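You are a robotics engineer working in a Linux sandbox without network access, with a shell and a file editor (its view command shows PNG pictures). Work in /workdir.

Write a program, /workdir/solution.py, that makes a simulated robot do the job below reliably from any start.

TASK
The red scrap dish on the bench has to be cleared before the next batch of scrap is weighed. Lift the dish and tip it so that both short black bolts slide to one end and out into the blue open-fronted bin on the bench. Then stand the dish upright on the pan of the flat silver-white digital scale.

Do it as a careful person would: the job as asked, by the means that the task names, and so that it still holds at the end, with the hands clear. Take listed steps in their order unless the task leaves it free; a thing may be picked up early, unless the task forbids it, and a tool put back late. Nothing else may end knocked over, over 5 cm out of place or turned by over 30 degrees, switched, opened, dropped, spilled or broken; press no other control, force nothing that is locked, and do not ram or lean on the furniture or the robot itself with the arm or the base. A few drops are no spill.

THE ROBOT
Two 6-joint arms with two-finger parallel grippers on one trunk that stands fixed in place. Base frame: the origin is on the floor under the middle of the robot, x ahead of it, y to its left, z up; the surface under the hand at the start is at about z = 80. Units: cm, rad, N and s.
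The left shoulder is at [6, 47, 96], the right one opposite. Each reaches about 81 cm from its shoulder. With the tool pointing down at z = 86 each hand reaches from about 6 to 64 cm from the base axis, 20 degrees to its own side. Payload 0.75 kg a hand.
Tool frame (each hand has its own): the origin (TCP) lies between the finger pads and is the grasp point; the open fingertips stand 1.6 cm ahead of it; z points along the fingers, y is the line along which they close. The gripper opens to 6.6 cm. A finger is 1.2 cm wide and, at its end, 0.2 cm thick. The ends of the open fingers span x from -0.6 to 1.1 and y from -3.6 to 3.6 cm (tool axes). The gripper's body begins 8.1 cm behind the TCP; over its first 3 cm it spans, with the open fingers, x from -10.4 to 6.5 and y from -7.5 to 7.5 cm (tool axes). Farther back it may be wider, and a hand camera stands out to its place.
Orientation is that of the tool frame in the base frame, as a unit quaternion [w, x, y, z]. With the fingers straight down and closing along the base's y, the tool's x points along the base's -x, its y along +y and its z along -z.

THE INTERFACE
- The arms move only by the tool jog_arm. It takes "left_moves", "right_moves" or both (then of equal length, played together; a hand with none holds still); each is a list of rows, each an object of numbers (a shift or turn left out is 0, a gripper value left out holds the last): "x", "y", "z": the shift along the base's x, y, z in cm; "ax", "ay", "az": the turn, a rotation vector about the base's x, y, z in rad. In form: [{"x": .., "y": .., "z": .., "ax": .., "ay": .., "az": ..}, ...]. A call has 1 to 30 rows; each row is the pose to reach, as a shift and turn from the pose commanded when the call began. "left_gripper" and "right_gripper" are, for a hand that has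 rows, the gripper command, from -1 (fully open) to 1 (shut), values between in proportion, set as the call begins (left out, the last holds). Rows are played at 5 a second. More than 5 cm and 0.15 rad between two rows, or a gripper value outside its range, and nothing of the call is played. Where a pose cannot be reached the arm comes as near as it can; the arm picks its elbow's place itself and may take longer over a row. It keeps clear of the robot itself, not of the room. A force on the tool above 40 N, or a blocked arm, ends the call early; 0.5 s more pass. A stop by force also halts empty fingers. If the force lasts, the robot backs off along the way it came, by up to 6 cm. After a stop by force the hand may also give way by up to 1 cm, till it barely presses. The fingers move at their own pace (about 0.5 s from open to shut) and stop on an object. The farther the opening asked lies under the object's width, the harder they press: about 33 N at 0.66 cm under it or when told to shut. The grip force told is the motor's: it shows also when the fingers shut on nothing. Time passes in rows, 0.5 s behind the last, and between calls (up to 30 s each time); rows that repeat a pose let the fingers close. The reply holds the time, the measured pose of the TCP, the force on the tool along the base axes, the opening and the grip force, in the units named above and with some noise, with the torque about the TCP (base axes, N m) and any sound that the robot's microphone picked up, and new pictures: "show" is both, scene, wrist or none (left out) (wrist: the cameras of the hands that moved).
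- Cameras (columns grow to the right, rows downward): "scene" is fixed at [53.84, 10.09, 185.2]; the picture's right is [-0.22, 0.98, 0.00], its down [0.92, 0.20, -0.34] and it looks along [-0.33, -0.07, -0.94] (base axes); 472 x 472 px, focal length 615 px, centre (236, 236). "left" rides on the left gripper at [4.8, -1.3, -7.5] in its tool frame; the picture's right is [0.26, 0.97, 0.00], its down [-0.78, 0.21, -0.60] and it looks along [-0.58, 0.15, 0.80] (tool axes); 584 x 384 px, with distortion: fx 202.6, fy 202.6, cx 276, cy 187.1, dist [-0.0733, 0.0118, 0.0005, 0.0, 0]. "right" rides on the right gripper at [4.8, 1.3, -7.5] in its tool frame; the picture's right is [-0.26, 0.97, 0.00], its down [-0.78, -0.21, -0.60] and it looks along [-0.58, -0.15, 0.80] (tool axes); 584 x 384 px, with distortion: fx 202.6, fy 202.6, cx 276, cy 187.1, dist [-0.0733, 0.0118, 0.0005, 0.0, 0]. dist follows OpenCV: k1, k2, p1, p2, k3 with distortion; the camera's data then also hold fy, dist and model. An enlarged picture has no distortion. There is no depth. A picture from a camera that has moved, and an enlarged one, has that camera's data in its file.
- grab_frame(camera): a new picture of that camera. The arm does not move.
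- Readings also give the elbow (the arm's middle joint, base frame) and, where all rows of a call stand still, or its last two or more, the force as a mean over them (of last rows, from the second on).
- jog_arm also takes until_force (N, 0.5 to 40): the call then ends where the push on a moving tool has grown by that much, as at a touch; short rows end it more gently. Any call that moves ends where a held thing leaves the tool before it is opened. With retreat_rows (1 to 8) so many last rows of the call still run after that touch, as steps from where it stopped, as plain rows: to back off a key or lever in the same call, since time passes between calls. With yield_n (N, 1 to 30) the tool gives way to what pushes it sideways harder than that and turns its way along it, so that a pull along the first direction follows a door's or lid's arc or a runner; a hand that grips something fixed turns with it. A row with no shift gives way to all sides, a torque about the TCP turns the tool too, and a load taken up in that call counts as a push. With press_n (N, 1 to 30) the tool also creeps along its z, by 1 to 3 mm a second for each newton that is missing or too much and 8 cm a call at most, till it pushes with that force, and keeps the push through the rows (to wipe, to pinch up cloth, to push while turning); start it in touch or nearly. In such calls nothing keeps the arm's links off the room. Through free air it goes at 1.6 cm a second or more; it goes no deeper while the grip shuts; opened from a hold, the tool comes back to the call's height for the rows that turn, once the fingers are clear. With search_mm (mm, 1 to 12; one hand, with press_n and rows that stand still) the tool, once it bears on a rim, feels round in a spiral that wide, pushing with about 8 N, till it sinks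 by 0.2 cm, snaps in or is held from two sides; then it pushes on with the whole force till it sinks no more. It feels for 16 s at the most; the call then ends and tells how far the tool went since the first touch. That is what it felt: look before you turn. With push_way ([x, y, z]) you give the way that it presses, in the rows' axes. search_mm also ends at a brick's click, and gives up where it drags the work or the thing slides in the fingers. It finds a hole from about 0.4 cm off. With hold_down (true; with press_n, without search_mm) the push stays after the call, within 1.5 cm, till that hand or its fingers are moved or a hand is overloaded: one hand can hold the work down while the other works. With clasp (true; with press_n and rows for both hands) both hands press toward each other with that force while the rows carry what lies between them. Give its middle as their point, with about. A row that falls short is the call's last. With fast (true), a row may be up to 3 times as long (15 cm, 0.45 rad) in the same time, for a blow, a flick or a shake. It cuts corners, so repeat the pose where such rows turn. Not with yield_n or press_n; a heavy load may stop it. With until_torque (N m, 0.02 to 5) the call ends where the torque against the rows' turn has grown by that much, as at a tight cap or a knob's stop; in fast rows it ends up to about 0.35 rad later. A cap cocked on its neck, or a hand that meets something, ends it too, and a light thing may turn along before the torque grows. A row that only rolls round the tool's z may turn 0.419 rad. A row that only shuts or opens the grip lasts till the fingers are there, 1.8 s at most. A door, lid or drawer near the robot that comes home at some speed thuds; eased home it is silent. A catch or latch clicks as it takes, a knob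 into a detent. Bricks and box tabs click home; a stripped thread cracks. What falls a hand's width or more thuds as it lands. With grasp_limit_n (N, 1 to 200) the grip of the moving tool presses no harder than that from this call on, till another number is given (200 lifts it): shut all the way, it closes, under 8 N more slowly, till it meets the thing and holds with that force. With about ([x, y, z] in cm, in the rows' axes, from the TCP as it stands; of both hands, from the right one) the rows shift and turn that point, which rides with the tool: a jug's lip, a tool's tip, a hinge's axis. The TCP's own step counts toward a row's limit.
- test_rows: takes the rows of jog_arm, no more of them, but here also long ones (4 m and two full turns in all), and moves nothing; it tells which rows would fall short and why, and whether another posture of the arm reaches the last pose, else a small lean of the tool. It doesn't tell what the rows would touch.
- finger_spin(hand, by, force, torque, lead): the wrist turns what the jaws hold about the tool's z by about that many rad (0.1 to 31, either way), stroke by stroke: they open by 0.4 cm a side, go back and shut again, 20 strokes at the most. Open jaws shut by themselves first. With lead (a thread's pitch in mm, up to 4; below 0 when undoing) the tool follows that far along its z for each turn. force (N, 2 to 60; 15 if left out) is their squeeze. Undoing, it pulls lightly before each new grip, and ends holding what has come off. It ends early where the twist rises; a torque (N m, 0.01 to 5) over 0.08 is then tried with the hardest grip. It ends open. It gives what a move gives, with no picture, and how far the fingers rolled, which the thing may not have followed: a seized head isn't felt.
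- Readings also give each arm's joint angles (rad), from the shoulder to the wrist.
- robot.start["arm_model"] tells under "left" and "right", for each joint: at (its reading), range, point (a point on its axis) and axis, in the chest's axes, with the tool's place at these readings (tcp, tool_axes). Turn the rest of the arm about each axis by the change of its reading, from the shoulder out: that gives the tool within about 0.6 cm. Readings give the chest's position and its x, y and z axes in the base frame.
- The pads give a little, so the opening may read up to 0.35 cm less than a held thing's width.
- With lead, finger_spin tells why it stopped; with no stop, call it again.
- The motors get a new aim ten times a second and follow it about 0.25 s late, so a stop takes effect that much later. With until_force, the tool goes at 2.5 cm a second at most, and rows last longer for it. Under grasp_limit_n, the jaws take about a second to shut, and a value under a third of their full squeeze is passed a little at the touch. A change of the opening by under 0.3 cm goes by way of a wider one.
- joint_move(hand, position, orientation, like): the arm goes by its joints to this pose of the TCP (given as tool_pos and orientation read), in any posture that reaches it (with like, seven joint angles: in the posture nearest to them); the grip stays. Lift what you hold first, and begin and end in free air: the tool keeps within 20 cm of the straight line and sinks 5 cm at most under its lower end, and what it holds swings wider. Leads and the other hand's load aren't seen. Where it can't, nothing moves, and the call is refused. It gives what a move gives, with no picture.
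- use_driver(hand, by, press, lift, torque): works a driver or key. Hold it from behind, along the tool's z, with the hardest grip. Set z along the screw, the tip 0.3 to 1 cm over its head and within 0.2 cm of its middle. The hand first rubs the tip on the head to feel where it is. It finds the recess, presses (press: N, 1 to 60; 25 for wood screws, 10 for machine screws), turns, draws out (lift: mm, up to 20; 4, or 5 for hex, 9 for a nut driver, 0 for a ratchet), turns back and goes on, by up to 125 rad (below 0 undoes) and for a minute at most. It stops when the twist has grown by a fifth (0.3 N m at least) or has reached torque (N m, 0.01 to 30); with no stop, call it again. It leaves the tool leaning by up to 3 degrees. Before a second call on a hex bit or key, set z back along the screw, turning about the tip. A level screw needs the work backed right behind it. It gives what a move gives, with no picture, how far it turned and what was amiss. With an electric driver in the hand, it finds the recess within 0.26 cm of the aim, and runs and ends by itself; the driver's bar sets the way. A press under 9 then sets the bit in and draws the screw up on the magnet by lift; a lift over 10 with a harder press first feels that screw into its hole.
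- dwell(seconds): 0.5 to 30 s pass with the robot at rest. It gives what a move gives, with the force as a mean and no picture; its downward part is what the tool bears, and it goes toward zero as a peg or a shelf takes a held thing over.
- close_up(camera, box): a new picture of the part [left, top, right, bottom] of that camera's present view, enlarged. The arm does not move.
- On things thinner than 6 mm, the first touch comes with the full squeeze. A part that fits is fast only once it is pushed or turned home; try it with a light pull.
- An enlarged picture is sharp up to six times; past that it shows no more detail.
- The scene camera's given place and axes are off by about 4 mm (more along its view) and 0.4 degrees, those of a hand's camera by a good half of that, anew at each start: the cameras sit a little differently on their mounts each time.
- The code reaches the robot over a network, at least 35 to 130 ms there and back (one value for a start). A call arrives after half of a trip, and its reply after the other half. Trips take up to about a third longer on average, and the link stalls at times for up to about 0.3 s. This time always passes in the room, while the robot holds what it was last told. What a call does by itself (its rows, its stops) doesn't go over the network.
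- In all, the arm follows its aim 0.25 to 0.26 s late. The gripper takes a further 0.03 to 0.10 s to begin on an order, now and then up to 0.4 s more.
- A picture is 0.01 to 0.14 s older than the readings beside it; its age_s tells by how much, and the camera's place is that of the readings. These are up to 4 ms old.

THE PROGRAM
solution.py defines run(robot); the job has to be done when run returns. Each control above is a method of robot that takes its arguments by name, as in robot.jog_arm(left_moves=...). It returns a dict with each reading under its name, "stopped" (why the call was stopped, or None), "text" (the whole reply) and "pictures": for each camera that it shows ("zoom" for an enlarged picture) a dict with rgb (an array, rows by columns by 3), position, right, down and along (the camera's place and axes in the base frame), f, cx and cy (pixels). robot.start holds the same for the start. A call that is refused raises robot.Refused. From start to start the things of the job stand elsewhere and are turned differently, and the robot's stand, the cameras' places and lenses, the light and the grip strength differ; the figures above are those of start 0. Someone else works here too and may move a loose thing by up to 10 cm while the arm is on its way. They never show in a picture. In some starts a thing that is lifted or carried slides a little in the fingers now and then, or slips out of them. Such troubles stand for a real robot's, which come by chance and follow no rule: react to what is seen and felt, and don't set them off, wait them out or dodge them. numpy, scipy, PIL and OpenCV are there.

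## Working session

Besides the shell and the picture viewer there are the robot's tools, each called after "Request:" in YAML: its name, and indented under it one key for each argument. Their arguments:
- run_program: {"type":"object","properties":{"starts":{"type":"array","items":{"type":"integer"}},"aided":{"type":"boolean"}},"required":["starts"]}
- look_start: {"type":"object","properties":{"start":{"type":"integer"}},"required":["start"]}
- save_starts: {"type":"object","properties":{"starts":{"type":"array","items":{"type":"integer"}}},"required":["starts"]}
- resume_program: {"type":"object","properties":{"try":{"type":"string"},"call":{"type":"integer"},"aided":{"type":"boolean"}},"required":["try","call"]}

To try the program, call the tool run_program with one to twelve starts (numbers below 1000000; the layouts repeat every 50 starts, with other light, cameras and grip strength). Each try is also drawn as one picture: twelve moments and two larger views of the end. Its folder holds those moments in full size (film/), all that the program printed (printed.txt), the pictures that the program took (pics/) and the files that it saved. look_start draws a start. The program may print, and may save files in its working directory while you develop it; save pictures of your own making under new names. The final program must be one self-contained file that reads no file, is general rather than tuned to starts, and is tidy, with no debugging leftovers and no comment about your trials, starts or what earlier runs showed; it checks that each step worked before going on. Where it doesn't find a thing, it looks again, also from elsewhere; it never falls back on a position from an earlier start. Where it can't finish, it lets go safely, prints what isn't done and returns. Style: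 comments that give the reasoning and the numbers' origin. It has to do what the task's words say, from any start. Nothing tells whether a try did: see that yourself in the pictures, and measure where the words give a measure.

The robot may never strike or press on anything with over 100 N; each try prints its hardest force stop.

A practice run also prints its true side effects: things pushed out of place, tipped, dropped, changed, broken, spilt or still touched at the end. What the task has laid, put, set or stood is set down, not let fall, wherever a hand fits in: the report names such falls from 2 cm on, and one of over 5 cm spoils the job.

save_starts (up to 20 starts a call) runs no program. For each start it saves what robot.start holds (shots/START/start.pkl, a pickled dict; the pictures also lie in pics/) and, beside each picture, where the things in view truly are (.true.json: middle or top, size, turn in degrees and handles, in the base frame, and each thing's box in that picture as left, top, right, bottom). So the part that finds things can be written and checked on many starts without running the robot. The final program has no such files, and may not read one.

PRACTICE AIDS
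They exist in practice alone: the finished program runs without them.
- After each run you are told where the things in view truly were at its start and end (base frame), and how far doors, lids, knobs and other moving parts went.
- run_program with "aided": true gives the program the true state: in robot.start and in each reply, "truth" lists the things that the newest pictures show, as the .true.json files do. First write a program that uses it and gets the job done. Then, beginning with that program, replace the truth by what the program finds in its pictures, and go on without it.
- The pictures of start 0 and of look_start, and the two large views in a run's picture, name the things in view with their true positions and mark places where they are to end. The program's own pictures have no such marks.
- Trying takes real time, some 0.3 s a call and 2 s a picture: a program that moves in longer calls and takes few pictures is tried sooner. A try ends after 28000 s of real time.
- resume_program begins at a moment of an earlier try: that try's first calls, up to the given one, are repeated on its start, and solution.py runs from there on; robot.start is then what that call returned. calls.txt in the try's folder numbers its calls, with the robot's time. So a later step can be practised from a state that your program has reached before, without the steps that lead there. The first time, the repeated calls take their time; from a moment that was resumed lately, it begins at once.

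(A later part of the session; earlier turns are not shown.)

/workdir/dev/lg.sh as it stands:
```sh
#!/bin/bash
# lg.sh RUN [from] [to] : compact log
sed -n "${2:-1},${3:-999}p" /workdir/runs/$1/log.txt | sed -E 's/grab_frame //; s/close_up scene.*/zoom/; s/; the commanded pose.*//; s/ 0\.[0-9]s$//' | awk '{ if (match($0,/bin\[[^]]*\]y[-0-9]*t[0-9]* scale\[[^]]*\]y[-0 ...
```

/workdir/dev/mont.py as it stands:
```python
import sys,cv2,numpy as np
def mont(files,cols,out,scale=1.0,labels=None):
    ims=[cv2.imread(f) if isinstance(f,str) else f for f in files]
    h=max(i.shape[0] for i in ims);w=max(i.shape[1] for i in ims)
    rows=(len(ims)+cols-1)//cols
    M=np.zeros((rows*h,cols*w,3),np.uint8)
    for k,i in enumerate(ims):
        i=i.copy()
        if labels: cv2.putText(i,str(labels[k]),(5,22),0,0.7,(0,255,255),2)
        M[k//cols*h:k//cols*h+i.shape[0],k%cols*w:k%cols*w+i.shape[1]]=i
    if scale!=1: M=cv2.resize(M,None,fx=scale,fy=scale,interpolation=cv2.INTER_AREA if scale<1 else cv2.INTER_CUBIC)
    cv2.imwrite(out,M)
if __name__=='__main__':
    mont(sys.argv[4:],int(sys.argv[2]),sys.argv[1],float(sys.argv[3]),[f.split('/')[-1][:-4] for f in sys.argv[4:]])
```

```bash
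cd /workdir && W=170 dev/lg.sh 014_start53 | sed -n 91,140p; cat src/d_plan.py
```

```text
 54 r 5 t 59.1 [36.01,-3.43,84.56] F [-1.5,-1.1,-10.0] q [0.51,0.6,2.18] w 0.18 32.9  
 55 right dish[32.2,-1.8,83.1]y-95t3  b[[32.4,-0.3,83.2],[32.1,-3.3,83.3]]
 = track dish [32.4,-1.2,82.1]y85t3 1.00
 = measure_hold [-1.9,-3.7,2.5] lean 31 roll -2 twist -0
 = take [-1.5,-3.8,2.6] lean 30 roll 0 twist 0 1.2s
> stand right
 56 r 2 t 61.6 [34.54,-2.82,84.78] F [-5.1,-5.5,-4.2] q [0.48,0.62,2.15] w 0.18 32.8  
 57 right dish[30.6,-1.6,83.2]y-90t3  b[[30.7,-0.1,83.3],[30.6,-3.1,83.4]]
 = track dish [30.8,-1.0,82.3]y90t3 1.00
 = measure_hold [-2.0,-3.7,2.5] lean 31 roll -3 twist -1
 58 scene dish[30.6,-1.6,83.3]y-90t3  b[[30.6,-0.1,83.3],[30.6,-3.0,83.5]]
 = track bin [39.3,20.2,80.0]y61t0 1.00
 = bin_moved False
 = search [31.7,-1.3,80.0]y-1t0 0.71 3.0s
 = find_scale [31.7,-1.3,80.0]y-1t0 3.0s
 = scale_moved True 3.0s
!!! no place for the dish is within reach
> round
> stand right
!!! no place for the dish is within reach
> round
> stand right
!!! no place for the dish is within reach
> round
> stand right
!!! no place for the dish is within reach
> round
> stand right
!!! no place for the dish is within reach
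> round
> stand right
!!! no place for the dish is within reach
> round
> stand right
!!! no place for the dish is within reach
> round
> stand right
!!! no place for the dish is within reach
> round
> stand right
!!! no place for the dish is within reach
> round
> stand right
!!! no place for the dish is within reach
> round
> stand right
!!! no place for the dish is within reach
> round
> stand right
!!! no place for the dish is within reach


# ---------------------------------------------------------------- planning

MARGIN = 1.3          # least gap to anything: the readings are off by about 1 cm
SIDE_MARGIN = 3.0     # the same, plus up to 1.7 cm that friction bends a long move
CARRY_MARGIN = 3.7    # the same, plus 0.7 cm for the sag of the held dish
HOVER = 3.3           # over the grasp: the fingertips are then 1.2 cm above the rim
STAGE = 8.0           # over the grasp: the hand's camera has the whole dish in view
TIP_STEP = 5          # degrees between the poses of the tipping
SAFE_TIP = 70         # degrees; the end wall still holds the bolts safely
ON_END = 90           # the end wall is level
FULL_TIP = 125        # steel slides off it at 110 to 114, and the reading may be 8 too high
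EXTRA_TIP = 20        # at most so much more for a bolt that lingers
LIP_RISES = (0.3, 1.0, 2.0, 3.5, 5.0, 7.0)    # over the least height, to keep the hand off the bin


def hand_points():
    """Points along all edges of the hand, and how much of the margin each may use up."""
    points, allowance = [], []
    for index, part in enumerate(hand_parts(WALL_OPENING)):
        pairs = np.array([(a, b) for i, a in enumerate(part) for b in part[:i]])
        shares = np.linspace(0, 1, 7)[:, None, None]
        dense = (pairs[:, 0] * shares + pairs[:, 1] * (1 - shares)).reshape(-1, 3)
        dense = np.vstack([part, dense[np.unique(np.round(dense / 2), axis=0,
                                                 return_index=True)[1]]])
        points.append(dense)
        # The fingertips are guided by the hand's camera, so they may come 1 cm nearer.
        allowance.append(np.full(len(dense), 1.0 if index in (0, 2) else 0.0))
    return np.vstack(points), np.concatenate(allowance)


HAND_POINTS, HAND_ALLOWANCE = hand_points()
DISH_POINTS = np.vstack([ring(5, 4, 1.1, 0), corners((-2.5, 0, 2.5), (-4, 0, 4), (0,)),
                         corners((-5, 5), (0,), (0,))])


def swept(path, points):
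    path = np.asarray(path)
    return points @ path[:, :3, :3].transpose(0, 2, 1) + path[:, None, :3, 3]


@dataclass
class World:
    """What was last seen. `back` is the x at which the working strip of the bench ends."""
    dish: np.ndarray = None
    bin: np.ndarray = None
    scale: np.ndarray = None
    back: float = np.inf

    def blocks(self, points):
        """For each thing in the way, the points' level distance from it and the z of its top."""
        x, y = points[..., 0], points[..., 1]
        things = [(ground_gap(points, T, size), BENCH + size[2])
                  for T, size in ((self.bin, BIN_SIZE), (self.scale, SCALE_SIZE)) if T is not None]
        return things + [(x - 22, 84),                                   # the robot's stand
                         (np.hypot(x - 6, np.abs(y) - 47) - 11, 101),    # the arms' bases
                         (self.back + 4 - x, 88),      # behind the strip stand low fixtures
                         (self.back + 11 - x, 130)]    # and then tall tools

    def gaps(self, points):
        z = points[..., 2]
        return np.min([z - BENCH] + [corner_gap(gap, z - top) for gap, top in self.blocks(points)],
                      axis=0)

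    def hand_gap(self, path):
        return (self.gaps(swept(path, HAND_POINTS)) + HAND_ALLOWANCE).min()

    def lift_needed(self, points):
        """How far each row of points must rise to pass safely over all that is not tall."""
        tops = [np.where(gap < SIDE_MARGIN, top, BENCH)
                for gap, top in self.blocks(points) if top < BENCH + 10]
        return (np.max(tops, axis=0) + CARRY_MARGIN - points[..., 2]).max(-1)


def pinch(end, side, along, lean):
    """The tool's pose in the dish's frame for a pinch on a long wall.

    The fingers lean toward the pouring end (`end` is its sign on the dish's x), with the
    camera on that side. The lean is taken off the angle that the wrist must turn through
    to tip the dish, and it lengthens the reach. The fingertips stay 0.5 cm off the floor.
    """
    z = X * end * np.sin(lean) - Z * np.cos(lean)
    x = X * end * np.cos(lean) + Z * np.sin(lean)
    return pose((end * along, side * (DISH_SIZE[1] - DISH_WALL) / 2, DISH_FLOOR + 2.2),
                np.c_[x, np.cross(z, x), z])


def eased(grasp):
    """The grasp to stand the dish down with. If it has swung so far in the fingers that the
    hand's back would touch the bench, it goes down aslant and swings back as it lands."""
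    return grasp @ pose(0, turn(Y * min(42 * DEG - np.arcsin(grasp[2, 0]), 0)))


def lip_of(grasp):
    """The middle of the rim at the pouring end, which is on the camera's side of the hand."""
    return np.array([np.sign(grasp[0, 0]) * DISH_SIZE[0] / 2, 0, DISH_SIZE[2]])


def can_hold(world, arm, dish, grasp):
    """Whether the arm can go straight down to this grasp and up again."""
    path = [raised(dish @ grasp, height) for height in (STAGE, HOVER, 0)]
    return arm.leeway(path) > 0.1 and world.hand_gap(path) > MARGIN


def grasps(world, arm, dish, bolts=(), leans=(30, 20, 10, 0)):
    """The pinches that the arm can take, with their costs, best first."""
    bolts = apply(inv(dish), np.reshape(bolts, (-1, 3)))
    found = []
    for end, side, along, lean in product((1, -1), (1, -1), (-1.5, 0.0, 1.5), leans):
        if lean > 30:
            along = max(along, -0.8)    # else the inner finger's back would meet the end wall
        grasp = pinch(end, side, along, lean * DEG)
        if can_hold(world, arm, dish, grasp):
            # The inner finger needs a patch of 3.2 x 2.2 cm along the wall, free of bolts.
            crowding = max((min(2.5 - abs(x - grasp[0, 3]), 3.1 - abs(y - grasp[1, 3]))
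                            for x, y, _ in bolts), default=0.0)
            ease = min(arm.leeway([dish @ grasp]), 0.3)
            found.append((3 * max(crowding, 0) + 0.3 * along + 0.05 * abs(lean - 30) - 2 * ease,
                          grasp))
    return sorted(found, key=lambda entry: entry[0])


def carry_path(world, arm, grasp, start, end):
    """Tool poses that take the level dish from pose to pose as low as is safe, or None."""
    turning = wrap(yaw_of(end) - yaw_of(start))
    turns = [turning] + ([turning - np.sign(turning) * 2 * np.pi] if abs(turning) > 1 else [])
    shares = np.linspace(0, 1, 25)
    body = np.vstack([DISH_POINTS, apply(grasp, HAND_POINTS)])
    # The turn may come late or early, and the way may bow toward the arm's shoulder:
    # either keeps the wrist within reach while it swings round the dish.
    for bow, whole_turn, (begin, finish) in product((0, 6, 12), turns,
                                                    ((0, 1), (0.4, 1), (0, 0.6))):
        places = start[:2, 3] + np.outer(shares, end[:2, 3] - start[:2, 3])
        inward = arm.shoulder[:2] - places
        places += bow * np.sin(np.pi * shares)[:, None] * inward / norm(inward, axis=1)[:, None]
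        yaws = yaw_of(start) + whole_turn * np.clip((shares - begin) / (finish - begin), 0, 1)
        across = [level(*place, BENCH, yaw) for place, yaw in zip(places, yaws)]
        if arm.leeway([raised(T, 8) @ grasp for T in across[2:]]) < -0.2:
            continue
        lifts = world.lift_needed(swept(across, body))
        lifts[[0, -1]] = np.maximum(lifts[[0, -1]], (start[2, 3] - BENCH, end[2, 3] - BENCH))
        # Ramps of 1 in 1.5 lead up to and down from each high place.
        lifts = (lifts - norm(places - places[:, None], axis=-1) / 1.5).max(-1)
        across = [raised(T, lift) for T, lift in zip(across, lifts)] + [end]
        path = [T @ grasp for T in across]
        # A dish that has slid in the fingers may leave the arm tight at the very beginning.
        if (arm.leeway(path) > -0.1 and arm.leeway(path[2:]) > 0.06
                and min(world.hand_gap(path[2:]),
                        world.gaps(swept(across[2:], DISH_POINTS)).min()) > MARGIN):
            return path
    return None


def tipping(world, grasp, heading, lip_height):
    """Dish poses, TIP_STEP apart, that tip it about its lip, which stays over one spot."""
    lip = lip_of(grasp)
    # The bolts should land 1.5 cm behind the bin's middle, away from the low front; they
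    # leave the lip with a little speed and come down about 1 cm beyond it.
    spot = apply(world.bin, Y * 1.5) - turn(Z * heading) @ X
    angles = np.arange(0, FULL_TIP + EXTRA_TIP + 1, TIP_STEP) * DEG
    # Until the dish is on end its bottom edge hangs under the lip, and the arm lags.
    heights = lip_height + np.maximum(np.cos(angles), 0) * (lip[2] + CARRY_MARGIN - MARGIN)
    return [pose((*spot[:2], height) - axes @ lip, axes) for height, axes in zip(
        heights, turn(Z * heading) @ spin(Y, angles) @ turn(Z * np.pi * (lip[0] < 0)))]


@dataclass
class Pour:
    cost: float
    way_there: list    # tool poses
    tipping: list      # dish poses


def plan_pour(world, arm, grasp, start, rises=LIP_RISES, spare=0):
    """The heading that lets the lip stay lowest with room for the wrist, or None.

    `spare` (0 or 1) asks for enough room that a pinch a little off its plan will do too.
    """
    options = []
    for heading in np.arange(0, 360, 10) * DEG:
        for rise in rises:
            dishes = tipping(world, grasp, heading, BENCH + BIN_SIZE[2] + MARGIN + rise)
            path = [T @ grasp for T in dishes[:FULL_TIP // TIP_STEP + 1]]
            leeway = arm.leeway(path)
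            if leeway < -0.3:
                break
            gap = world.hand_gap(path[::-5]) if leeway > 0.06 + 0.07 * spare else 0.0
            if gap > MARGIN + 0.3 + 0.4 * spare:
                options.append((rise - 0.7 * min(gap, 4) - 6 * min(leeway, 0.3), dishes))
                if gap > 4:
                    break
    for cost, dishes in sorted(options, key=lambda entry: entry[0])[:25]:
        way_there = carry_path(world, arm, grasp, start, dishes[0])
        if way_there:
            return Pour(cost, way_there, dishes)
    return None


def grasp_for_pouring(world, arm, dish, bolts, leans=(40, 30, 20, 10, 0), rises=LIP_RISES):
    """The pinch that suits both the bolts' places and the pour, or None."""
    tried, options = [], []
    for cost, grasp in grasps(world, arm, dish, bolts, leans):
        # The two best for each wall and end are enough to choose from.
        kind = (grasp[0, 0] > 0, grasp[1, 3] > 0)
        if tried.count(kind) < 2:
            tried.append(kind)
            pour = plan_pour(world, arm, grasp, dish, rises, spare=1)
            if pour:
                options.append((cost + pour.cost, grasp))
    return min(options, key=lambda entry: entry[0])[1] if options else None


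def grasp_for_low_pouring(world, arm, dish, bolts):
    """The same for a fall of 10 cm at most, from which no bolt bounces over the bin's front."""
    return grasp_for_pouring(world, arm, dish, bolts, (40, 30), LIP_RISES[:2])


def plan_set_down(world, arm, grasp, start, spots, suits=None):
    """The first spot that suits and on which the arm can stand the dish, and the way; or None."""
    for spot in spots:
        if can_hold(world, arm, spot, eased(grasp)):
            path = carry_path(world, arm, grasp, start, raised(spot, CARRY_MARGIN))
            if path and (suits is None or suits(spot)):
                return spot, path
    return None


def pan_spots(world, arm, grasp, start):
    """The middle of the pan with the dish turned this way or that, the easiest first."""
    spots = [level(*apply(world.scale, PAN), yaw_of(world.scale) + yaw * DEG)
             for yaw in range(0, 360, 30)]
    return sorted(spots, key=lambda T: apart(T, start)[1] - 10 * min(arm.leeway([T @ grasp]), 0.3))


def grasp_for_weighing(world, arm, dish, bolts=()):
    """A pinch with which the arm can take the dish to the pan, or None."""
    for _, grasp in grasps(world, arm, dish, bolts):
        if plan_set_down(world, arm, grasp, dish, pan_spots(world, arm, grasp, dish)):
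            return grasp
    return None


def bench_spots(world):
    """Free places for the dish between the two arms, the most open and central first."""
    found = []
    for behind, y, yaw in product((12, 14, 10, 16), range(-14, 15, 2), range(0, 360, 30)):
        # The strip is 23 cm deep, so these places lie within the bench's front edge.
        spot = level(world.back - behind, y, BENCH, yaw * DEG)
        points = apply(spot, DISH_POINTS)
        gap = min(ground_gap(points, world.bin, BIN_SIZE).min(),
                  ground_gap(points, world.scale, SCALE_SIZE).min())
        if gap > 2.5:
            found.append((0.15 * abs(y) + 0.1 * abs(behind - 13) + 0.02 * abs(yaw % 180 - 90)
                          - 0.5 * min(gap, 7), spot))
    return [spot for _, spot in sorted(found, key=lambda entry: entry[0])]


def free_path(world, arm, start, end):
    """A way for the empty hand that keeps above both of its ends and clear of everything."""
    def gap(path):
        dip = min(T[2, 3] for T in path) - min(start[2, 3], end[2, 3])
        return min(world.hand_gap(path), 5 + dip) if arm.leeway(path) > 0 else 0.0

    ways = []
    for height in (0, 6, 12):
        first, last = (raised(T, height if T[2, 3] < 105 else 0) for T in (start, end))
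        ways.append([first] + arm.swing(first, last) + [end])
    return max(ways, key=lambda path: min(gap(path), 4))


def lookout(world, arm, place):
    """The easiest tool pose in which the hand's camera looks down on a place from 29 cm."""
    # Leaning by 10 degrees puts the place between the fingertips and the picture's top.
    lean = pose((3.4, 0, 21), turn(Y * 190 * DEG))
    poses = [level(*place[:2], BENCH, yaw * DEG) @ lean for yaw in range(0, 360, 20)]
    return max(poses, key=lambda T: min(arm.leeway([T]), world.hand_gap([T]) / 10, 0.3)
               - 0.05 * apart(T, arm.rest)[1])
```

```bash
cd /workdir && cat src/a_base.py src/c_arm.py
```

```text
"""Tip the two bolts from the red dish into the blue bin, then stand the dish on the scale.

The dish (8 cm across) is wider than the gripper opens, so it is pinched by a long wall.
One arm cannot span both the bin and the scale, so the dish changes hands on the bench.
Each round begins with a fresh look and does the next thing that is still undone; a thing
that was moved or a dish that slipped is thus met by the same code as the plain case.

Lengths are in cm, angles in rad, poses are 4 x 4 matrices in the base frame.
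"""
from contextlib import suppress
from copy import copy
from dataclasses import dataclass
from itertools import product

import cv2
import numpy as np
from numpy.linalg import inv, norm
from scipy.optimize import least_squares
from scipy.spatial.transform import Rotation

X, Y, Z = np.eye(3)
DEG = np.pi / 180


class Setback(Exception):
    """A step did not work out; the job goes on from a fresh look."""


# ---------------------------------------------------------------- geometry

def turn(vector):
    return cv2.Rodrigues(np.asarray(vector, float))[0]


def spin(axis, angles):
    """Rotation matrices about one axis for an array of angles."""
    return Rotation.from_rotvec(np.outer(angles, axis)).as_matrix()


def rotvec(matrix):
    return Rotation.from_matrix(matrix).as_rotvec()


def pose(position, axes=np.eye(3)):
    T = np.eye(4)
    T[:3, :3], T[:3, 3] = axes, position
    return T


def level(x, y, z, yaw):
    return pose((x, y, z), turn(Z * yaw))


def raised(T, height):
    return pose(Z * height) @ T


def apply(T, points):
    return np.asarray(points) @ T[:3, :3].T + T[:3, 3]


def yaw_of(T):
    return np.arctan2(T[1, 0], T[0, 0])


def tilt_of(T):
    return np.arccos(np.clip(T[2, 2], -1, 1))


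def wrap(angle):
    return (angle + np.pi) % (2 * np.pi) - np.pi


def apart(A, B):
    """Distance and angle between two poses."""
    return norm(A[:3, 3] - B[:3, 3]), norm(rotvec(A[:3, :3] @ B[:3, :3].T))


def blend(A, B, share):
    axes = turn(share * rotvec(B[:3, :3] @ A[:3, :3].T)) @ A[:3, :3]
    return pose(A[:3, 3] + share * (B[:3, 3] - A[:3, 3]), axes)


def corners(xs, ys, zs):
    return np.array(list(product(xs, ys, zs)), float)


def ring(half_x, half_y, radius, z):
    """Points round a level rectangle with rounded corners."""
    angle = (np.linspace(0, 1, 5) + np.arange(4)[:, None]).ravel() * np.pi / 2
    x = np.repeat([1, -1, -1, 1], 5) * (half_x - radius) + radius * np.cos(angle)
    y = np.repeat([1, 1, -1, -1], 5) * (half_y - radius) + radius * np.sin(angle)
    return np.c_[x, y, np.full(20, z)]


def outside(shape, points):
    """How far 2-D points lie outside the convex hull of a 2-D shape (below 0 inside)."""
    hull = shape[cv2.convexHull(shape.astype(np.float32), returnPoints=False)[:, 0]]
    edge = np.roll(hull, -1, 0) - hull
    normal = np.c_[edge[:, 1], -edge[:, 0]] / (norm(edge, axis=1, keepdims=True) + 1e-12)
    return (points @ normal.T - (hull * normal).sum(1)).max(-1)


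def corner_gap(a, b):
    """Distance from a square corner, given the distances from its two faces (below 0 inside)."""
    return np.hypot(np.maximum(a, 0), np.maximum(b, 0)) + np.minimum(np.maximum(a, b), 0)


def ground_gap(points, T, size):
    """Level distance of points from the ground plan of a box that stands at T."""
    over = np.abs(apply(inv(T), points)) - np.array(size) / 2
    return corner_gap(over[..., 0], over[..., 1])


# ---------------------------------------------------------------- the things
# Sizes are the things' own, details are measured in enlarged pictures. Each thing's frame
# lies in the middle of its underside.

BENCH = 80.0
DISH_SIZE = (10.0, 8.0, 3.0)
DISH_WALL, DISH_FLOOR = 0.3, 0.4
DISH = np.vstack([ring(5 - inset, 4 - inset, 1.1 - inset, z)    # rim and foot are rounded
                  for inset, z in ((0.12, 3.0), (0, 2.9), (0, 0.5), (0.15, 0.15), (0.5, 0))])
BIN_SIZE = (12.1, 16.5, 7.5)             # over the rails along its sides
BIN = np.vstack([corners((-5.5, 5.5), (-5.9, 8.25), (0.0,)),       # floor
                 corners((-5.5, 5.5), (-8.25,), (3.4,)),           # low, sloping front at -y
                 corners((-6.05, 6.05), (-4.7, 8.25), (7.4,))])    # rails
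BIN_MOUTH = np.vstack([corners((-5.2, 5.2), (-7.9,), (3.4,)),
                       corners((-5.2, 5.2), (-4.7, 7.9), (7.4,))])
SCALE_SIZE = (17.0, 22.0, 1.8)
SCALE_CORNER = 2.2
BUTTON = np.array([5.5, -8.6, 1.8])      # the dark tare button, which must not be pressed
PAN = np.array([0.0, 1.8, 1.8])          # middle of the weighing area, clear of the display
BOLTS = 2
FINGERTIP = 1.6                          # ahead of the TCP


def hand_parts(opening):
    """Corners of the hand's convex parts in tool axes, fingers first (from side views of it)."""
    parts = []
    for side in (-1, 1):
        def section(xs, ys, z):
            return corners(xs, side * (opening / 2 + np.array(ys)), (z,))
        waist = section((-2.3, 2.1), (0.5, 2.6), -3.6)
        parts.append(np.vstack([section((-0.6, 0.6), (0, 0.2), FINGERTIP), waist]))
        parts.append(np.vstack([waist, section((-2.7, 3.0), (0.7, 3.0), -5.0),
                                section((-2.7, 3.0), (0.8, 3.0), -6.0),
                                section((-2.3, 2.3), (0.8, 3.0), -8.1)]))
    return parts + [corners((-2.3, 3.2), (-7.6, 7.6), (-8.1, -11.0)),     # finger rail
                    corners((3.0, 6.6), (-2.5, 2.5), (-7.5, -10.2)),      # camera
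                    corners((-3.0, -10.6), (-2.6, 2.6), (-10.2, -14.5)),  # bracket
                    corners((-3.5, 3.5), (-3.5, 3.5), (-11.0, -22.0))]    # wrist


# ---------------------------------------------------------------- moving

FULL_OPENING = 6.6
WALL_OPENING = 2.4    # 1 cm of play on each side of the wall, and room beside the bolts


class Arm:
    """One arm: its kinematics, its readings and its moves.

    The joints have friction, so the tool rests up to 0.5 cm above its aim after going down
    and 1.7 cm below it after going up. Rows count from the aim, which is therefore tracked.
    """

    def __init__(self, robot, side):
        self.robot, self.side, self.reading = robot, side, robot.start
        model = robot.start["arm_model"][side]
        _, self.shoulder, _, elbow, _, wrist, _ = (np.array(model["point"])
                                                   + robot.start["chest position"])
        self.upper, self.fore = norm(elbow - self.shoulder), norm(wrist - elbow)
        self.hand = norm(np.subtract(model["tcp"], model["point"][5]))
        # The upper arm is cranked: it leans this much more than its joint reads.
        lean_axis = np.array(model["axis"][1])
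        self.crank = np.arctan2(np.cross(Z, elbow - self.shoulder) @ lean_axis,
                                (elbow - self.shoulder)[2]) - model["at"][1]
        self.sense = np.sign(model["axis"][0][2])    # the arms' yaw and roll joints are mirrored
        self.limits = np.delete(model["range"], 2, axis=0)    # the third joint is a dummy
        self.aim = self.tool
        self.grasp = None    # the tool's pose in the frame of the dish that it holds
        # At rest the hand hangs over the robot's own stand, out of the scene camera's way.
        self.rest = pose((17, 24 * np.sign(self.shoulder[1]), 112), turn(Y * np.pi))

    @property
    def tool(self):
        quaternion = np.roll(self.reading[self.side + "_orientation"], -1)
        return pose(self.reading[self.side + "_tool_pos"],
                    Rotation.from_quat(quaternion).as_matrix())

    @property
    def opening(self):
        return self.reading[self.side + "_gripper_width"]

    @property
    def upthrust(self):
        """Upward force on the tool; the joints' friction alone makes -10 to 10 N of it."""
        return self.reading[self.side + "_contact_force"][2]

    @property
    def dish(self):
        return self.tool @ inv(self.grasp)

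    @property
    def holding(self):
        """Shut on the dish's wall the jaws read about 0.2 cm, on nothing 0.01."""
        return 0.07 < self.opening < 1.9 and self.reading[self.side + "_gripper_force"] > 5

    def forward(self, joints):
        """Tool poses for rows of joint angles."""
        yaw, lift, bend, roll, pitch, twist = np.asarray(joints).T
        base = spin(Z, self.sense * yaw)
        forearm = base @ spin(Y, lift + bend)
        axes = forearm @ spin(Z, self.sense * roll) @ spin(Y, pitch) @ spin(Z, self.sense * twist)
        places = (self.shoulder + self.upper * (base @ spin(Y, lift + self.crank))[:, :, 2]
                  + self.fore * forearm[:, :, 2] + self.hand * axes[:, :, 2])
        return [pose(*entry) for entry in zip(places, axes)]

    def inverse(self, poses):
        """Joint angles (elbow up, wrist bent down) and the reach to spare, for tool poses."""
        poses = np.asarray(poses)
        wrist = poses[:, :3, 3] - self.hand * poses[:, :3, 2] - self.shoulder
        span = norm(wrist, axis=1)

        def angle_at(near, far):
            return np.arccos(np.clip((near ** 2 + span ** 2 - far ** 2) / (2 * near * span), -1, 1))

        yaw = np.arctan2(wrist[:, 1], wrist[:, 0])
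        slant = np.arccos(wrist[:, 2] / span)
        lift = slant - angle_at(self.upper, self.fore) - self.crank
        forearm = slant + angle_at(self.fore, self.upper)
        M = (spin(Z, yaw) @ spin(Y, forearm)).transpose(0, 2, 1) @ poses[:, :3, :3]
        joints = np.c_[self.sense * yaw, lift, forearm - lift,
                       self.sense * np.arctan2(M[:, 1, 2], M[:, 0, 2]),
                       np.arccos(np.clip(M[:, 2, 2], -1, 1)),
                       self.sense * np.arctan2(M[:, 2, 1], -M[:, 2, 0])]
        return joints, self.upper + self.fore - span

    def leeway(self, path):
        """How far (rad) a path stays from joint limits, full stretch and a straight wrist."""
        joints, spare = self.inverse(path)
        if len(path) > 1 and np.abs(np.diff(joints, axis=0)).max() > 0.7:
            return -1.0    # a joint would have to jump
        return min((joints - self.limits[:, 0]).min(), (self.limits[:, 1] - joints).min(),
                   joints[:, 4].min() - 0.2, spare.min() / 15)

    def swing(self, start, end):
        """A path on which all joints turn evenly; good for an empty hand in free air."""
        a, b = self.inverse([start, end])[0]
        count = 2 + int(np.abs(b - a).max() / 0.08)
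        return self.forward(np.linspace(a, b, count)[1:-1].reshape(-1, 6)) + [end] \
            if count > 2 else [end]

    def parts(self):
        """The arm's convex parts in the base frame, fingers first."""
        tool = self.tool
        wrist, elbow = apply(tool, -Z * self.hand), np.array(self.reading[self.side + "_elbow"])
        cube = corners((-4, 4), (-4, 4), (-4, 4))
        return ([apply(tool, part) for part in hand_parts(self.opening)]
                + [np.vstack([cube + elbow, cube + other]) for other in (wrist, self.shoulder)])

    def follow(self, path, pace=3.0, turn_pace=0.12, opening=None, **stops):
        """Move the aim through the poses, by at most `pace` cm and `turn_pace` rad a row."""
        path = [self.aim] + list(path)
        costs = [max(1e-6, *np.divide(apart(a, b), (pace, turn_pace)))
                 for a, b in zip(path, path[1:])]
        marks = np.r_[0, np.cumsum(costs)]
        stations = np.linspace(0, marks[-1], int(np.ceil(marks[-1])) + 1)[1:]
        at = np.interp(stations, marks, np.arange(len(path)))
        legs = np.minimum(at.astype(int), len(costs) - 1)
        rows = [blend(path[leg], path[leg + 1], share) for leg, share in zip(legs, at - legs)]
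        for first in range(0, len(rows), 30):
            self.jog(rows[first:first + 30], opening, **stops)
        if apart(self.tool, self.aim)[0] > 4:
            self.aim = self.tool
            raise Setback(f"the {self.side} hand did not get where it was sent")

    def jog(self, poses, opening=None, **stops):
        moves = [dict(zip(("x", "y", "z", "ax", "ay", "az"),
                          map(float, np.r_[T[:3, 3] - self.aim[:3, 3],
                                           rotvec(T[:3, :3] @ self.aim[:3, :3].T)])))
                 for T in poses]
        order = {self.side + "_moves": moves, **stops}
        if opening is not None:
            order[self.side + "_gripper"] = 1 - 2 * opening / FULL_OPENING
        try:
            self.reading = self.robot.jog_arm(**order)
        except self.robot.Refused as refusal:
            raise Setback(f"a move was refused: {refusal}") from refusal
        self.aim = poses[-1]
        if self.reading["stopped"]:
            self.aim = self.tool
            raise Setback(f"the {self.side} arm stopped: {self.reading['stopped']}")

    def grip(self, opening):
        """Set the jaws; five rows cover their 0.5 s of travel and a late start."""
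        self.jog([self.aim] * 5, opening)

    def nudge(self, target, **manner):
        """Shift the aim by what the measured pose lacks, so that friction's offset is kept."""
        tool = self.tool
        self.follow([pose(self.aim[:3, 3] + target[:3, 3] - tool[:3, 3],
                          target[:3, :3] @ tool[:3, :3].T @ self.aim[:3, :3])], **manner)
```

```bash
cd /workdir && cat src/b_vision.py; ls runs/014_start53/pics | sed -n 1,80p | tr '\n' ' '
```

```text
# ---------------------------------------------------------------- seeing

class View:
    """A picture with its camera. `robot_parts` are convex point sets that block the view."""

    slack = 0.02    # round their outlines: 1.7 cm at the arms' distance from the scene camera
    standing = (5.0, 5.0, 0.05, 0.005, 0.005, 0.5)    # spread of a thing that stands level

    def __init__(self, camera, picture, robot_parts):
        self.camera, self.robot_parts, self.cover = camera, robot_parts, []
        self.rgb = cv2.GaussianBlur(picture["rgb"].astype(np.float32), (0, 0), 0.7)
        axes = np.c_[picture["right"], picture["down"], picture["along"]]
        self.T = pose(picture["position"], Rotation.from_matrix(axes).as_matrix())
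        self.K = np.array([[picture["f"], 0, picture["cx"]],
                           [0, picture.get("fy", picture["f"]), picture["cy"]], [0, 0, 1.0]])
        self.dist = np.array(picture.get("dist", np.zeros(5)), float)
        self.size = np.array(self.rgb.shape[1::-1])

    def past(self, dish):
        """The same view, for things that a dish at this pose may cover."""
        view = copy(self)
        view.cover = [] if dish is None else [apply(dish, DISH)]
        return view

    def flatten(self, points):
        """Base-frame points on the ideal image plane at distance 1."""
        seen = (np.asarray(points) - self.T[:3, 3]) @ self.T[:3, :3]
        return seen[..., :2] / np.maximum(seen[..., 2:], 0.3)

    def pixels(self, points):
        flat = self.flatten(points)
        r2 = np.minimum((flat ** 2).sum(-1, keepdims=True), 5)    # the lens model's range
        flat = flat * (1 + self.dist[0] * r2 + self.dist[1] * r2 ** 2)
        return flat * self.K.diagonal()[:2] + self.K[:2, 2]

    def undistort(self, pixels):
        pixels = np.asarray(pixels, float).reshape(-1, 1, 2)
        return cv2.undistortPointsIter(pixels, self.K, self.dist, None, None, (3, 20, 1e-6))[:, 0]

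    def on_plane(self, pixels, z):
        flat = self.undistort(pixels)
        rays = np.c_[flat, np.ones(len(flat))] @ self.T[:3, :3].T
        return self.T[:3, 3] + rays * (z - self.T[2, 3]) / np.minimum(rays[:, 2:], -1e-3)

    def distance(self, point):
        return norm(point - self.T[:3, 3])

    def sample(self, image, points):
        """The image's values where a 2-D array of base-frame points is seen."""
        return cv2.remap(image, self.pixels(points).astype(np.float32), None, cv2.INTER_LINEAR,
                         borderMode=cv2.BORDER_REPLICATE)

    def clear(self, pixels):
        """Which pixels lie within the picture and are not covered."""
        flat = self.undistort(pixels)

        def under(shapes):
            return np.any([outside(self.flatten(s), flat) < self.slack for s in shapes], axis=0)

        covered = (under(self.robot_parts) & self.opaque(pixels)) | under(self.cover)
        return ((pixels > 2) & (pixels < self.size - 3)).all(1) & ~covered

    def opaque(self, pixels):
        return True

    def excess(self, channel):
        """How far one colour stands out over the others, in grey levels."""
        return self.rgb[..., channel] - np.delete(self.rgb, channel, -1).max(-1)

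    def tint(self, channel):
        """The same as a share of the brightness; the 15 calms the grain in the dark."""
        return self.excess(channel) / (self.rgb[..., channel] + 15)


class HandView(View):
    """The fingers are so near the lens that its mount's play shifts them by 30 pixels.
    So they are given a wide outline, of which only the dark grey part counts as finger."""

    slack = 0.1
    standing = (5.0, 5.0, 1.5, 0.1, 0.1, 0.5)    # the hand's read pose is off by up to 6 degrees

    def opaque(self, pixels):
        dark = (self.rgb.max(-1) < 130) & (self.excess(0) < RED_DISH.excess)
        columns, rows = np.clip(pixels, 0, self.size - 1).astype(int).T
        return cv2.dilate(dark.astype(np.uint8), np.ones((7, 7), np.uint8))[rows, columns] > 0


@dataclass(frozen=True)
class Thing:
    name: str
    shape: np.ndarray
    channel: int
    tint: float       # halfway between the grey bench (under 0.1) and the thing's palest wall
    excess: float     # more than its reflection on the fingers (25 for the dish) shows
    area: tuple       # least and most cm^2 that it covers, seen from above


RED_DISH = Thing("dish", DISH, 0, 0.24, 38, (22, 140))
BLUE_BIN = Thing("bin", BIN, 2, 0.20, 8, (70, 400))


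def patches(view, thing):
    """Outlines (in pixels) of the patches of the thing's colour, largest first."""
    mask = (view.tint(thing.channel) > thing.tint) & (view.excess(thing.channel) > thing.excess)
    mask = cv2.morphologyEx(mask.astype(np.uint8), cv2.MORPH_OPEN, np.ones((2, 2), np.uint8))
    found = cv2.findContours(mask, cv2.RETR_EXTERNAL, cv2.CHAIN_APPROX_NONE)[0]
    found = sorted((c for c in found if len(c) > 30), key=cv2.contourArea, reverse=True)
    return [c[:, 0].astype(float) for c in found[:8]]


def fit_outline(view, thing, outline, guess, spread):
    """The pose near `guess` whose silhouette fits the outline, and the share of it that does.

    `spread` tells how far the guess may be off along and about the thing's own x, y and z.
    """
    step = np.roll(outline, -3, 0) - np.roll(outline, 3, 0)
    outward = np.c_[-step[:, 1], step[:, 0]] / (norm(step, axis=1, keepdims=True) + 1e-9)
    edge = (outline + 0.4 * outward)[::max(1, len(outline) // 200)]    # contours run inside
    flat, true_edge = view.undistort(edge), view.clear(edge)
    if true_edge.sum() < 20:
        return guess, 0.0
    distance = view.distance(guess[:3, 3])
    grain = max(0.05, 0.7 * distance / view.K[0, 0])

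    def moved(change):
        return guess @ pose(change[:3], turn(change[3:]))

    def gaps(change):
        return outside(view.flatten(apply(moved(change), thing.shape)), flat) * distance

    def misfit(change, scale):
        # Whatever covers the thing draws its outline inward, never outward: so points far
        # inside are forgiven and points outside are not.
        gap = gaps(change) / scale
        cost = np.where(gap > 0, 2 * np.sqrt(1 + gap ** 2) - 2, np.log1p(gap ** 2) * true_edge)
        return np.r_[np.sign(gap) * np.sqrt(cost), 2 * change / spread]

    change = np.zeros(6)
    for scale in (6 * grain, grain):
        change = least_squares(misfit, change, x_scale=[1, 1, 1, 0.2, 0.2, 0.2],
                               args=(scale,), max_nfev=25, ftol=1e-4).x
    gap = gaps(change)
    counted = true_edge | (gap > 3 * grain)
    return moved(change), float(np.mean(np.abs(gap[counted]) < 3 * grain))


HAND_EYE = (4.0, 4.0, 4.0, 0.15, 0.15, 0.3)       # what a hand camera's read pose may be off
PINCHED = (1.0, 0.15, 0.6, 0.03, 0.2, 0.03)       # a pinched wall can only slide in its plane
IN_AIR = (3.0, 3.0, 3.0, 0.1, 0.1, 0.1)


def find_standing(view, thing):
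    """Search a whole picture for a thing on the bench; gives its pose and the fit's share."""
    best, best_share = None, 0.0
    height = thing.shape[:, 2].max()
    for outline in patches(view, thing):
        ground = view.on_plane(outline, BENCH + height / 2)[:, :2].astype(np.float32)
        (x, y), sides, angle = cv2.minAreaRect(ground)
        if not thing.area[0] < sides[0] * sides[1] < thing.area[1]:
            continue
        for quarter in range(4 if thing is BLUE_BIN else 2):
            guess = level(x, y, BENCH, (angle + 90 * quarter) * DEG)
            T, share = fit_outline(view, thing, outline, guess, view.standing)
            if share > best_share:
                best, best_share = T, share
    return best, best_share


def track(view, thing, guess, spread):
    """Fit a thing that should be near `guess`; gives its pose and the fit's share."""
    shape = view.flatten(apply(guess, thing.shape))
    for outline in patches(view, thing):
        flat = view.undistort(outline)
        if np.median(outside(shape, flat)) * view.distance(guess[:3, 3]) < 3:
            # Bays in the outline are highlights, bolts or the robot, never the thing's edge.
            return fit_outline(view, thing, outline[outside(flat, flat) * view.K[0, 0] > -4],
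                               guess, spread)
    return guess, 0.0


class ScaleFinder:
    """The scale has the bench's own grey, so it is known by its edge and its dark button."""

    def __init__(self, view):
        self.view = view
        self.grey = np.log(view.rgb.mean(-1) + 10)
        # Edge points with their normals, 16 to a side, short of the rounded corners.
        run, points, normals = np.linspace(-1, 1, 16)[:, None], [], []
        half = np.array(SCALE_SIZE) / 2
        for out, along in ((X, Y), (-X, Y), (Y, X), (-Y, X)):
            points.append(out * half + run * along * (half - SCALE_CORNER) + Z * SCALE_SIZE[2])
            normals.append(np.tile(out, (16, 1)))
        self.points, self.normals = np.vstack(points), np.vstack(normals)

    def greys(self, states, points):
        """Log brightness at points of the scale, for rows of its x, y and yaw."""
        placed = points.reshape(-1, 3) @ spin(Z, states[:, 2]).transpose(0, 2, 1)
        placed += np.c_[states[:, :2], np.full(len(states), BENCH)][:, None]
        return self.view.sample(self.grey, placed).reshape(len(states), *points.shape[:-1])

    def contrast(self, states, inward):
        """For each edge point, the range of log brightness over these distances inward."""
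        points = self.points - np.asarray(inward)[:, None, None] * self.normals
        return np.ptp(self.greys(states, points), axis=1)

    def button(self, states):
        """How much darker the button's place is than its surround (0 to 1)."""
        angle = np.linspace(0, 2 * np.pi, 12, endpoint=False)
        circle = np.c_[np.cos(angle), np.sin(angle), 0 * angle]
        spot, surround = np.median(
            self.greys(states, BUTTON + np.array([0.65 * circle, 1.6 * circle])), axis=2).T
        return np.clip((surround - spot) / 0.4, 0, 1)

    def plain(self, T):
        """The share of the uncovered pan that is evenly light."""
        points = apply(T, corners(np.linspace(-7, 7, 8), np.linspace(-4, 9, 8), SCALE_SIZE[2:]))
        grey = self.view.sample(self.grey, points[None])[0]
        grey = grey[self.view.clear(self.view.pixels(points))]
        if len(grey) < 8:
            return 1.0
        return float(np.mean(grey > max(np.percentile(grey, 80) - 0.5, np.log(90))))

    def refine(self, T):
        """The best pose near T and its score: 0.8 to 1 for the scale, up to 0.67 for others."""
        visible = self.view.clear(self.view.pixels(apply(T, np.vstack([self.points, BUTTON]))))
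        edge_visible, button_visible = visible[:-1], visible[-1]
        if min(edge_visible[:32].sum(), edge_visible[32:].sum()) < 8:
            return T, 0.0

        state, steps = np.array([T[0, 3], T[1, 3], yaw_of(T)]), np.arange(-4, 5)
        for step, reach in ((0.4, 0.5), (0.1, 0.35)):
            states = state + step * corners(steps, steps, steps[1:-1] / 14)    # 14 cm to a corner
            # A line all round (the bench's grain makes 0.03), none just inside, and the button.
            line = np.minimum(self.contrast(states, np.linspace(-reach, reach, 5)) / 0.12, 1)
            clutter = np.minimum(self.contrast(states, (0.8, 1.3)) / 0.25, 1)
            button = self.button(states) if button_visible else 0.7
            scores = (line - clutter)[:, edge_visible].mean(1) + 0.3 * (button - 1)
            state = states[np.argsort(scores)[-5:]].mean(0)
        T = level(state[0], state[1], BENCH, state[2])
        return T, scores.max() * self.plain(T)

    def search(self):
        """The best pose and its score, from a plan view of all that is within reach."""
        cell, margin = 0.4, 36    # the margin, in cells, holds the scale's half diagonal
        xs, ys = np.arange(5, 80, cell), np.arange(-75, 75, cell)
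        ground = corners(xs, ys, (BENCH + SCALE_SIZE[2],)).reshape(len(xs), len(ys), 3)
        slope = np.dstack(np.gradient(self.view.sample(self.grey, ground)))
        visible = self.view.clear(self.view.pixels(ground.reshape(-1, 3))).reshape(len(xs), -1)
        busy = np.minimum(norm(slope, axis=-1) / 0.06, 1) * visible
        inside = corners(np.linspace(-7, 7, 6), np.linspace(-5, 7, 6), (0,))

        def mean_at(image, offsets):
            rows, columns = np.array(image.shape) - 2 * margin
            cells = np.round(offsets[:, :2] / cell).astype(int) + margin
            return sum(image[i:i + rows, j:j + columns] for i, j in cells) / len(cells)

        tried = []
        for yaw in np.arange(0, 180, 3) * DEG:
            axes = turn(Z * yaw)
            lead = np.abs(slope @ axes[:2, 0]) - np.abs(slope @ axes[:2, 1])
            match = -mean_at(busy, inside @ axes.T)
            for sign, points in ((1, self.points[:32]), (-1, self.points[32:])):
                line = cv2.dilate(np.clip(sign * lead / 0.04, 0, 1), np.ones((3, 3), np.uint8))
                match = match + mean_at(np.where(visible, line, 0.4), points @ axes.T) / 2
            peaks = (match == cv2.dilate(match, np.ones((7, 7), np.uint8))) & (match > 0.3)
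            tried += [(match[i, j], xs[i + margin], ys[j + margin], yaw)
                      for i, j in np.argwhere(peaks)]
        picked = []
        for _, x, y, yaw in sorted(tried, reverse=True):
            if len(picked) < 6 and all(np.hypot(x - a, y - b) > 1.5 for a, b, _ in picked):
                picked.append((x, y, yaw))
        found = [self.refine(level(x, y, BENCH, yaw + flip))
                 for x, y, yaw in picked for flip in (0, np.pi)]
        found = [(T, score) for T, score in found
                 if self.view.clear(self.view.pixels(apply(T, self.points))).mean() > 0.6]
        return max(found, key=lambda entry: entry[1], default=(None, 0.0))


def within(view, shape):
    """Mask of the uncovered pixels that lie inside the outline of a convex shape."""
    hull = cv2.convexHull(np.round(view.pixels(shape)).astype(np.int32))
    mask = cv2.fillConvexPoly(np.zeros(view.rgb.shape[:2], np.uint8), hull, 1) > 0
    if mask.any():
        mask[mask] = view.clear(np.argwhere(mask)[:, ::-1])
    return mask


def disc(diameter):
    size = max(3, int(diameter) | 1)
    return cv2.getStructuringElement(cv2.MORPH_ELLIPSE, (size, size))


def bolts_in(view, mask, middle):
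    """Places of the bolts that a mask shows near the point `middle`, and at its height.

    A bolt covers 2 to 3.2 cm^2 whichever way it lies; a patch of over 4 is two bolts.
    """
    per_cm = view.K[0, 0] / ((middle - view.T[:3, 3]) @ view.T[:3, 2])
    mask = cv2.morphologyEx(mask.astype(np.uint8), cv2.MORPH_CLOSE, disc(0.3 * per_cm))
    mask = cv2.morphologyEx(mask, cv2.MORPH_OPEN, disc(0.45 * per_cm))
    _, _, stats, centres = cv2.connectedComponentsWithStats(mask)
    places = []
    for area, centre in zip(stats[1:, cv2.CC_STAT_AREA] / per_cm ** 2, centres[1:]):
        if 0.6 < area < 9:
            places += [view.on_plane(centre, middle[2])[0]] * (2 if area > 4 else 1)
    return places


def bolts_in_dish(view, dish):
    """Within the rim, all that is not red is a bolt."""
    mask = within(view, apply(dish, ring(4.7, 3.7, 0.8, 3.0))) & (view.tint(0) < 0.14)
    return bolts_in(view, mask, apply(dish, Z * 1.6))


def bolts_in_bin(view, bin_pose):
    """Even the shaded corners keep a third of the bin's blue; a bolt has less than a fifth."""
    mouth, blue = within(view, apply(bin_pose, BIN_MOUTH)), view.excess(2)
    if not mouth.any():
        return []
    return bolts_in(view, mouth & (blue < 0.23 * np.median(blue[mouth])), apply(bin_pose, Z * 1.2))
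000_left.json 000_left.png 000_right.json 000_right.png 000_scene.json 000_scene.png 003_scene.json 003_scene.png 004_zoom.json 004_zoom.png 007_left.json 007_left.png 009_left.json 009_left.png 011_left.json 011_left.png 013_left.json 013_left.png 017_left.json 017_left.png 019_left.json 019_left.png 020_scene.json 020_scene.png 021_zoom.json 021_zoom.png 041_scene.json 041_scene.png 042_zoom.json 042_zoom.png 045_right.json 045_right.png 047_right.json 047_right.png 049_right.json 049_right.png 051_right.json 051_right.png 053_right.json 053_right.png 056_right.json 056_right.png 059_right.json 059_right.png 063_right.json 063_right.png 065_right.json 065_right.png 066_scene.json 066_scene.png 
```

```bash
cd /workdir && python3 dev/mont.py dev/m.png 2 1.6 runs/014_start53/pics/041_scene.png runs/014_start53/pics/066_scene.png
```

```text
(no output)
```

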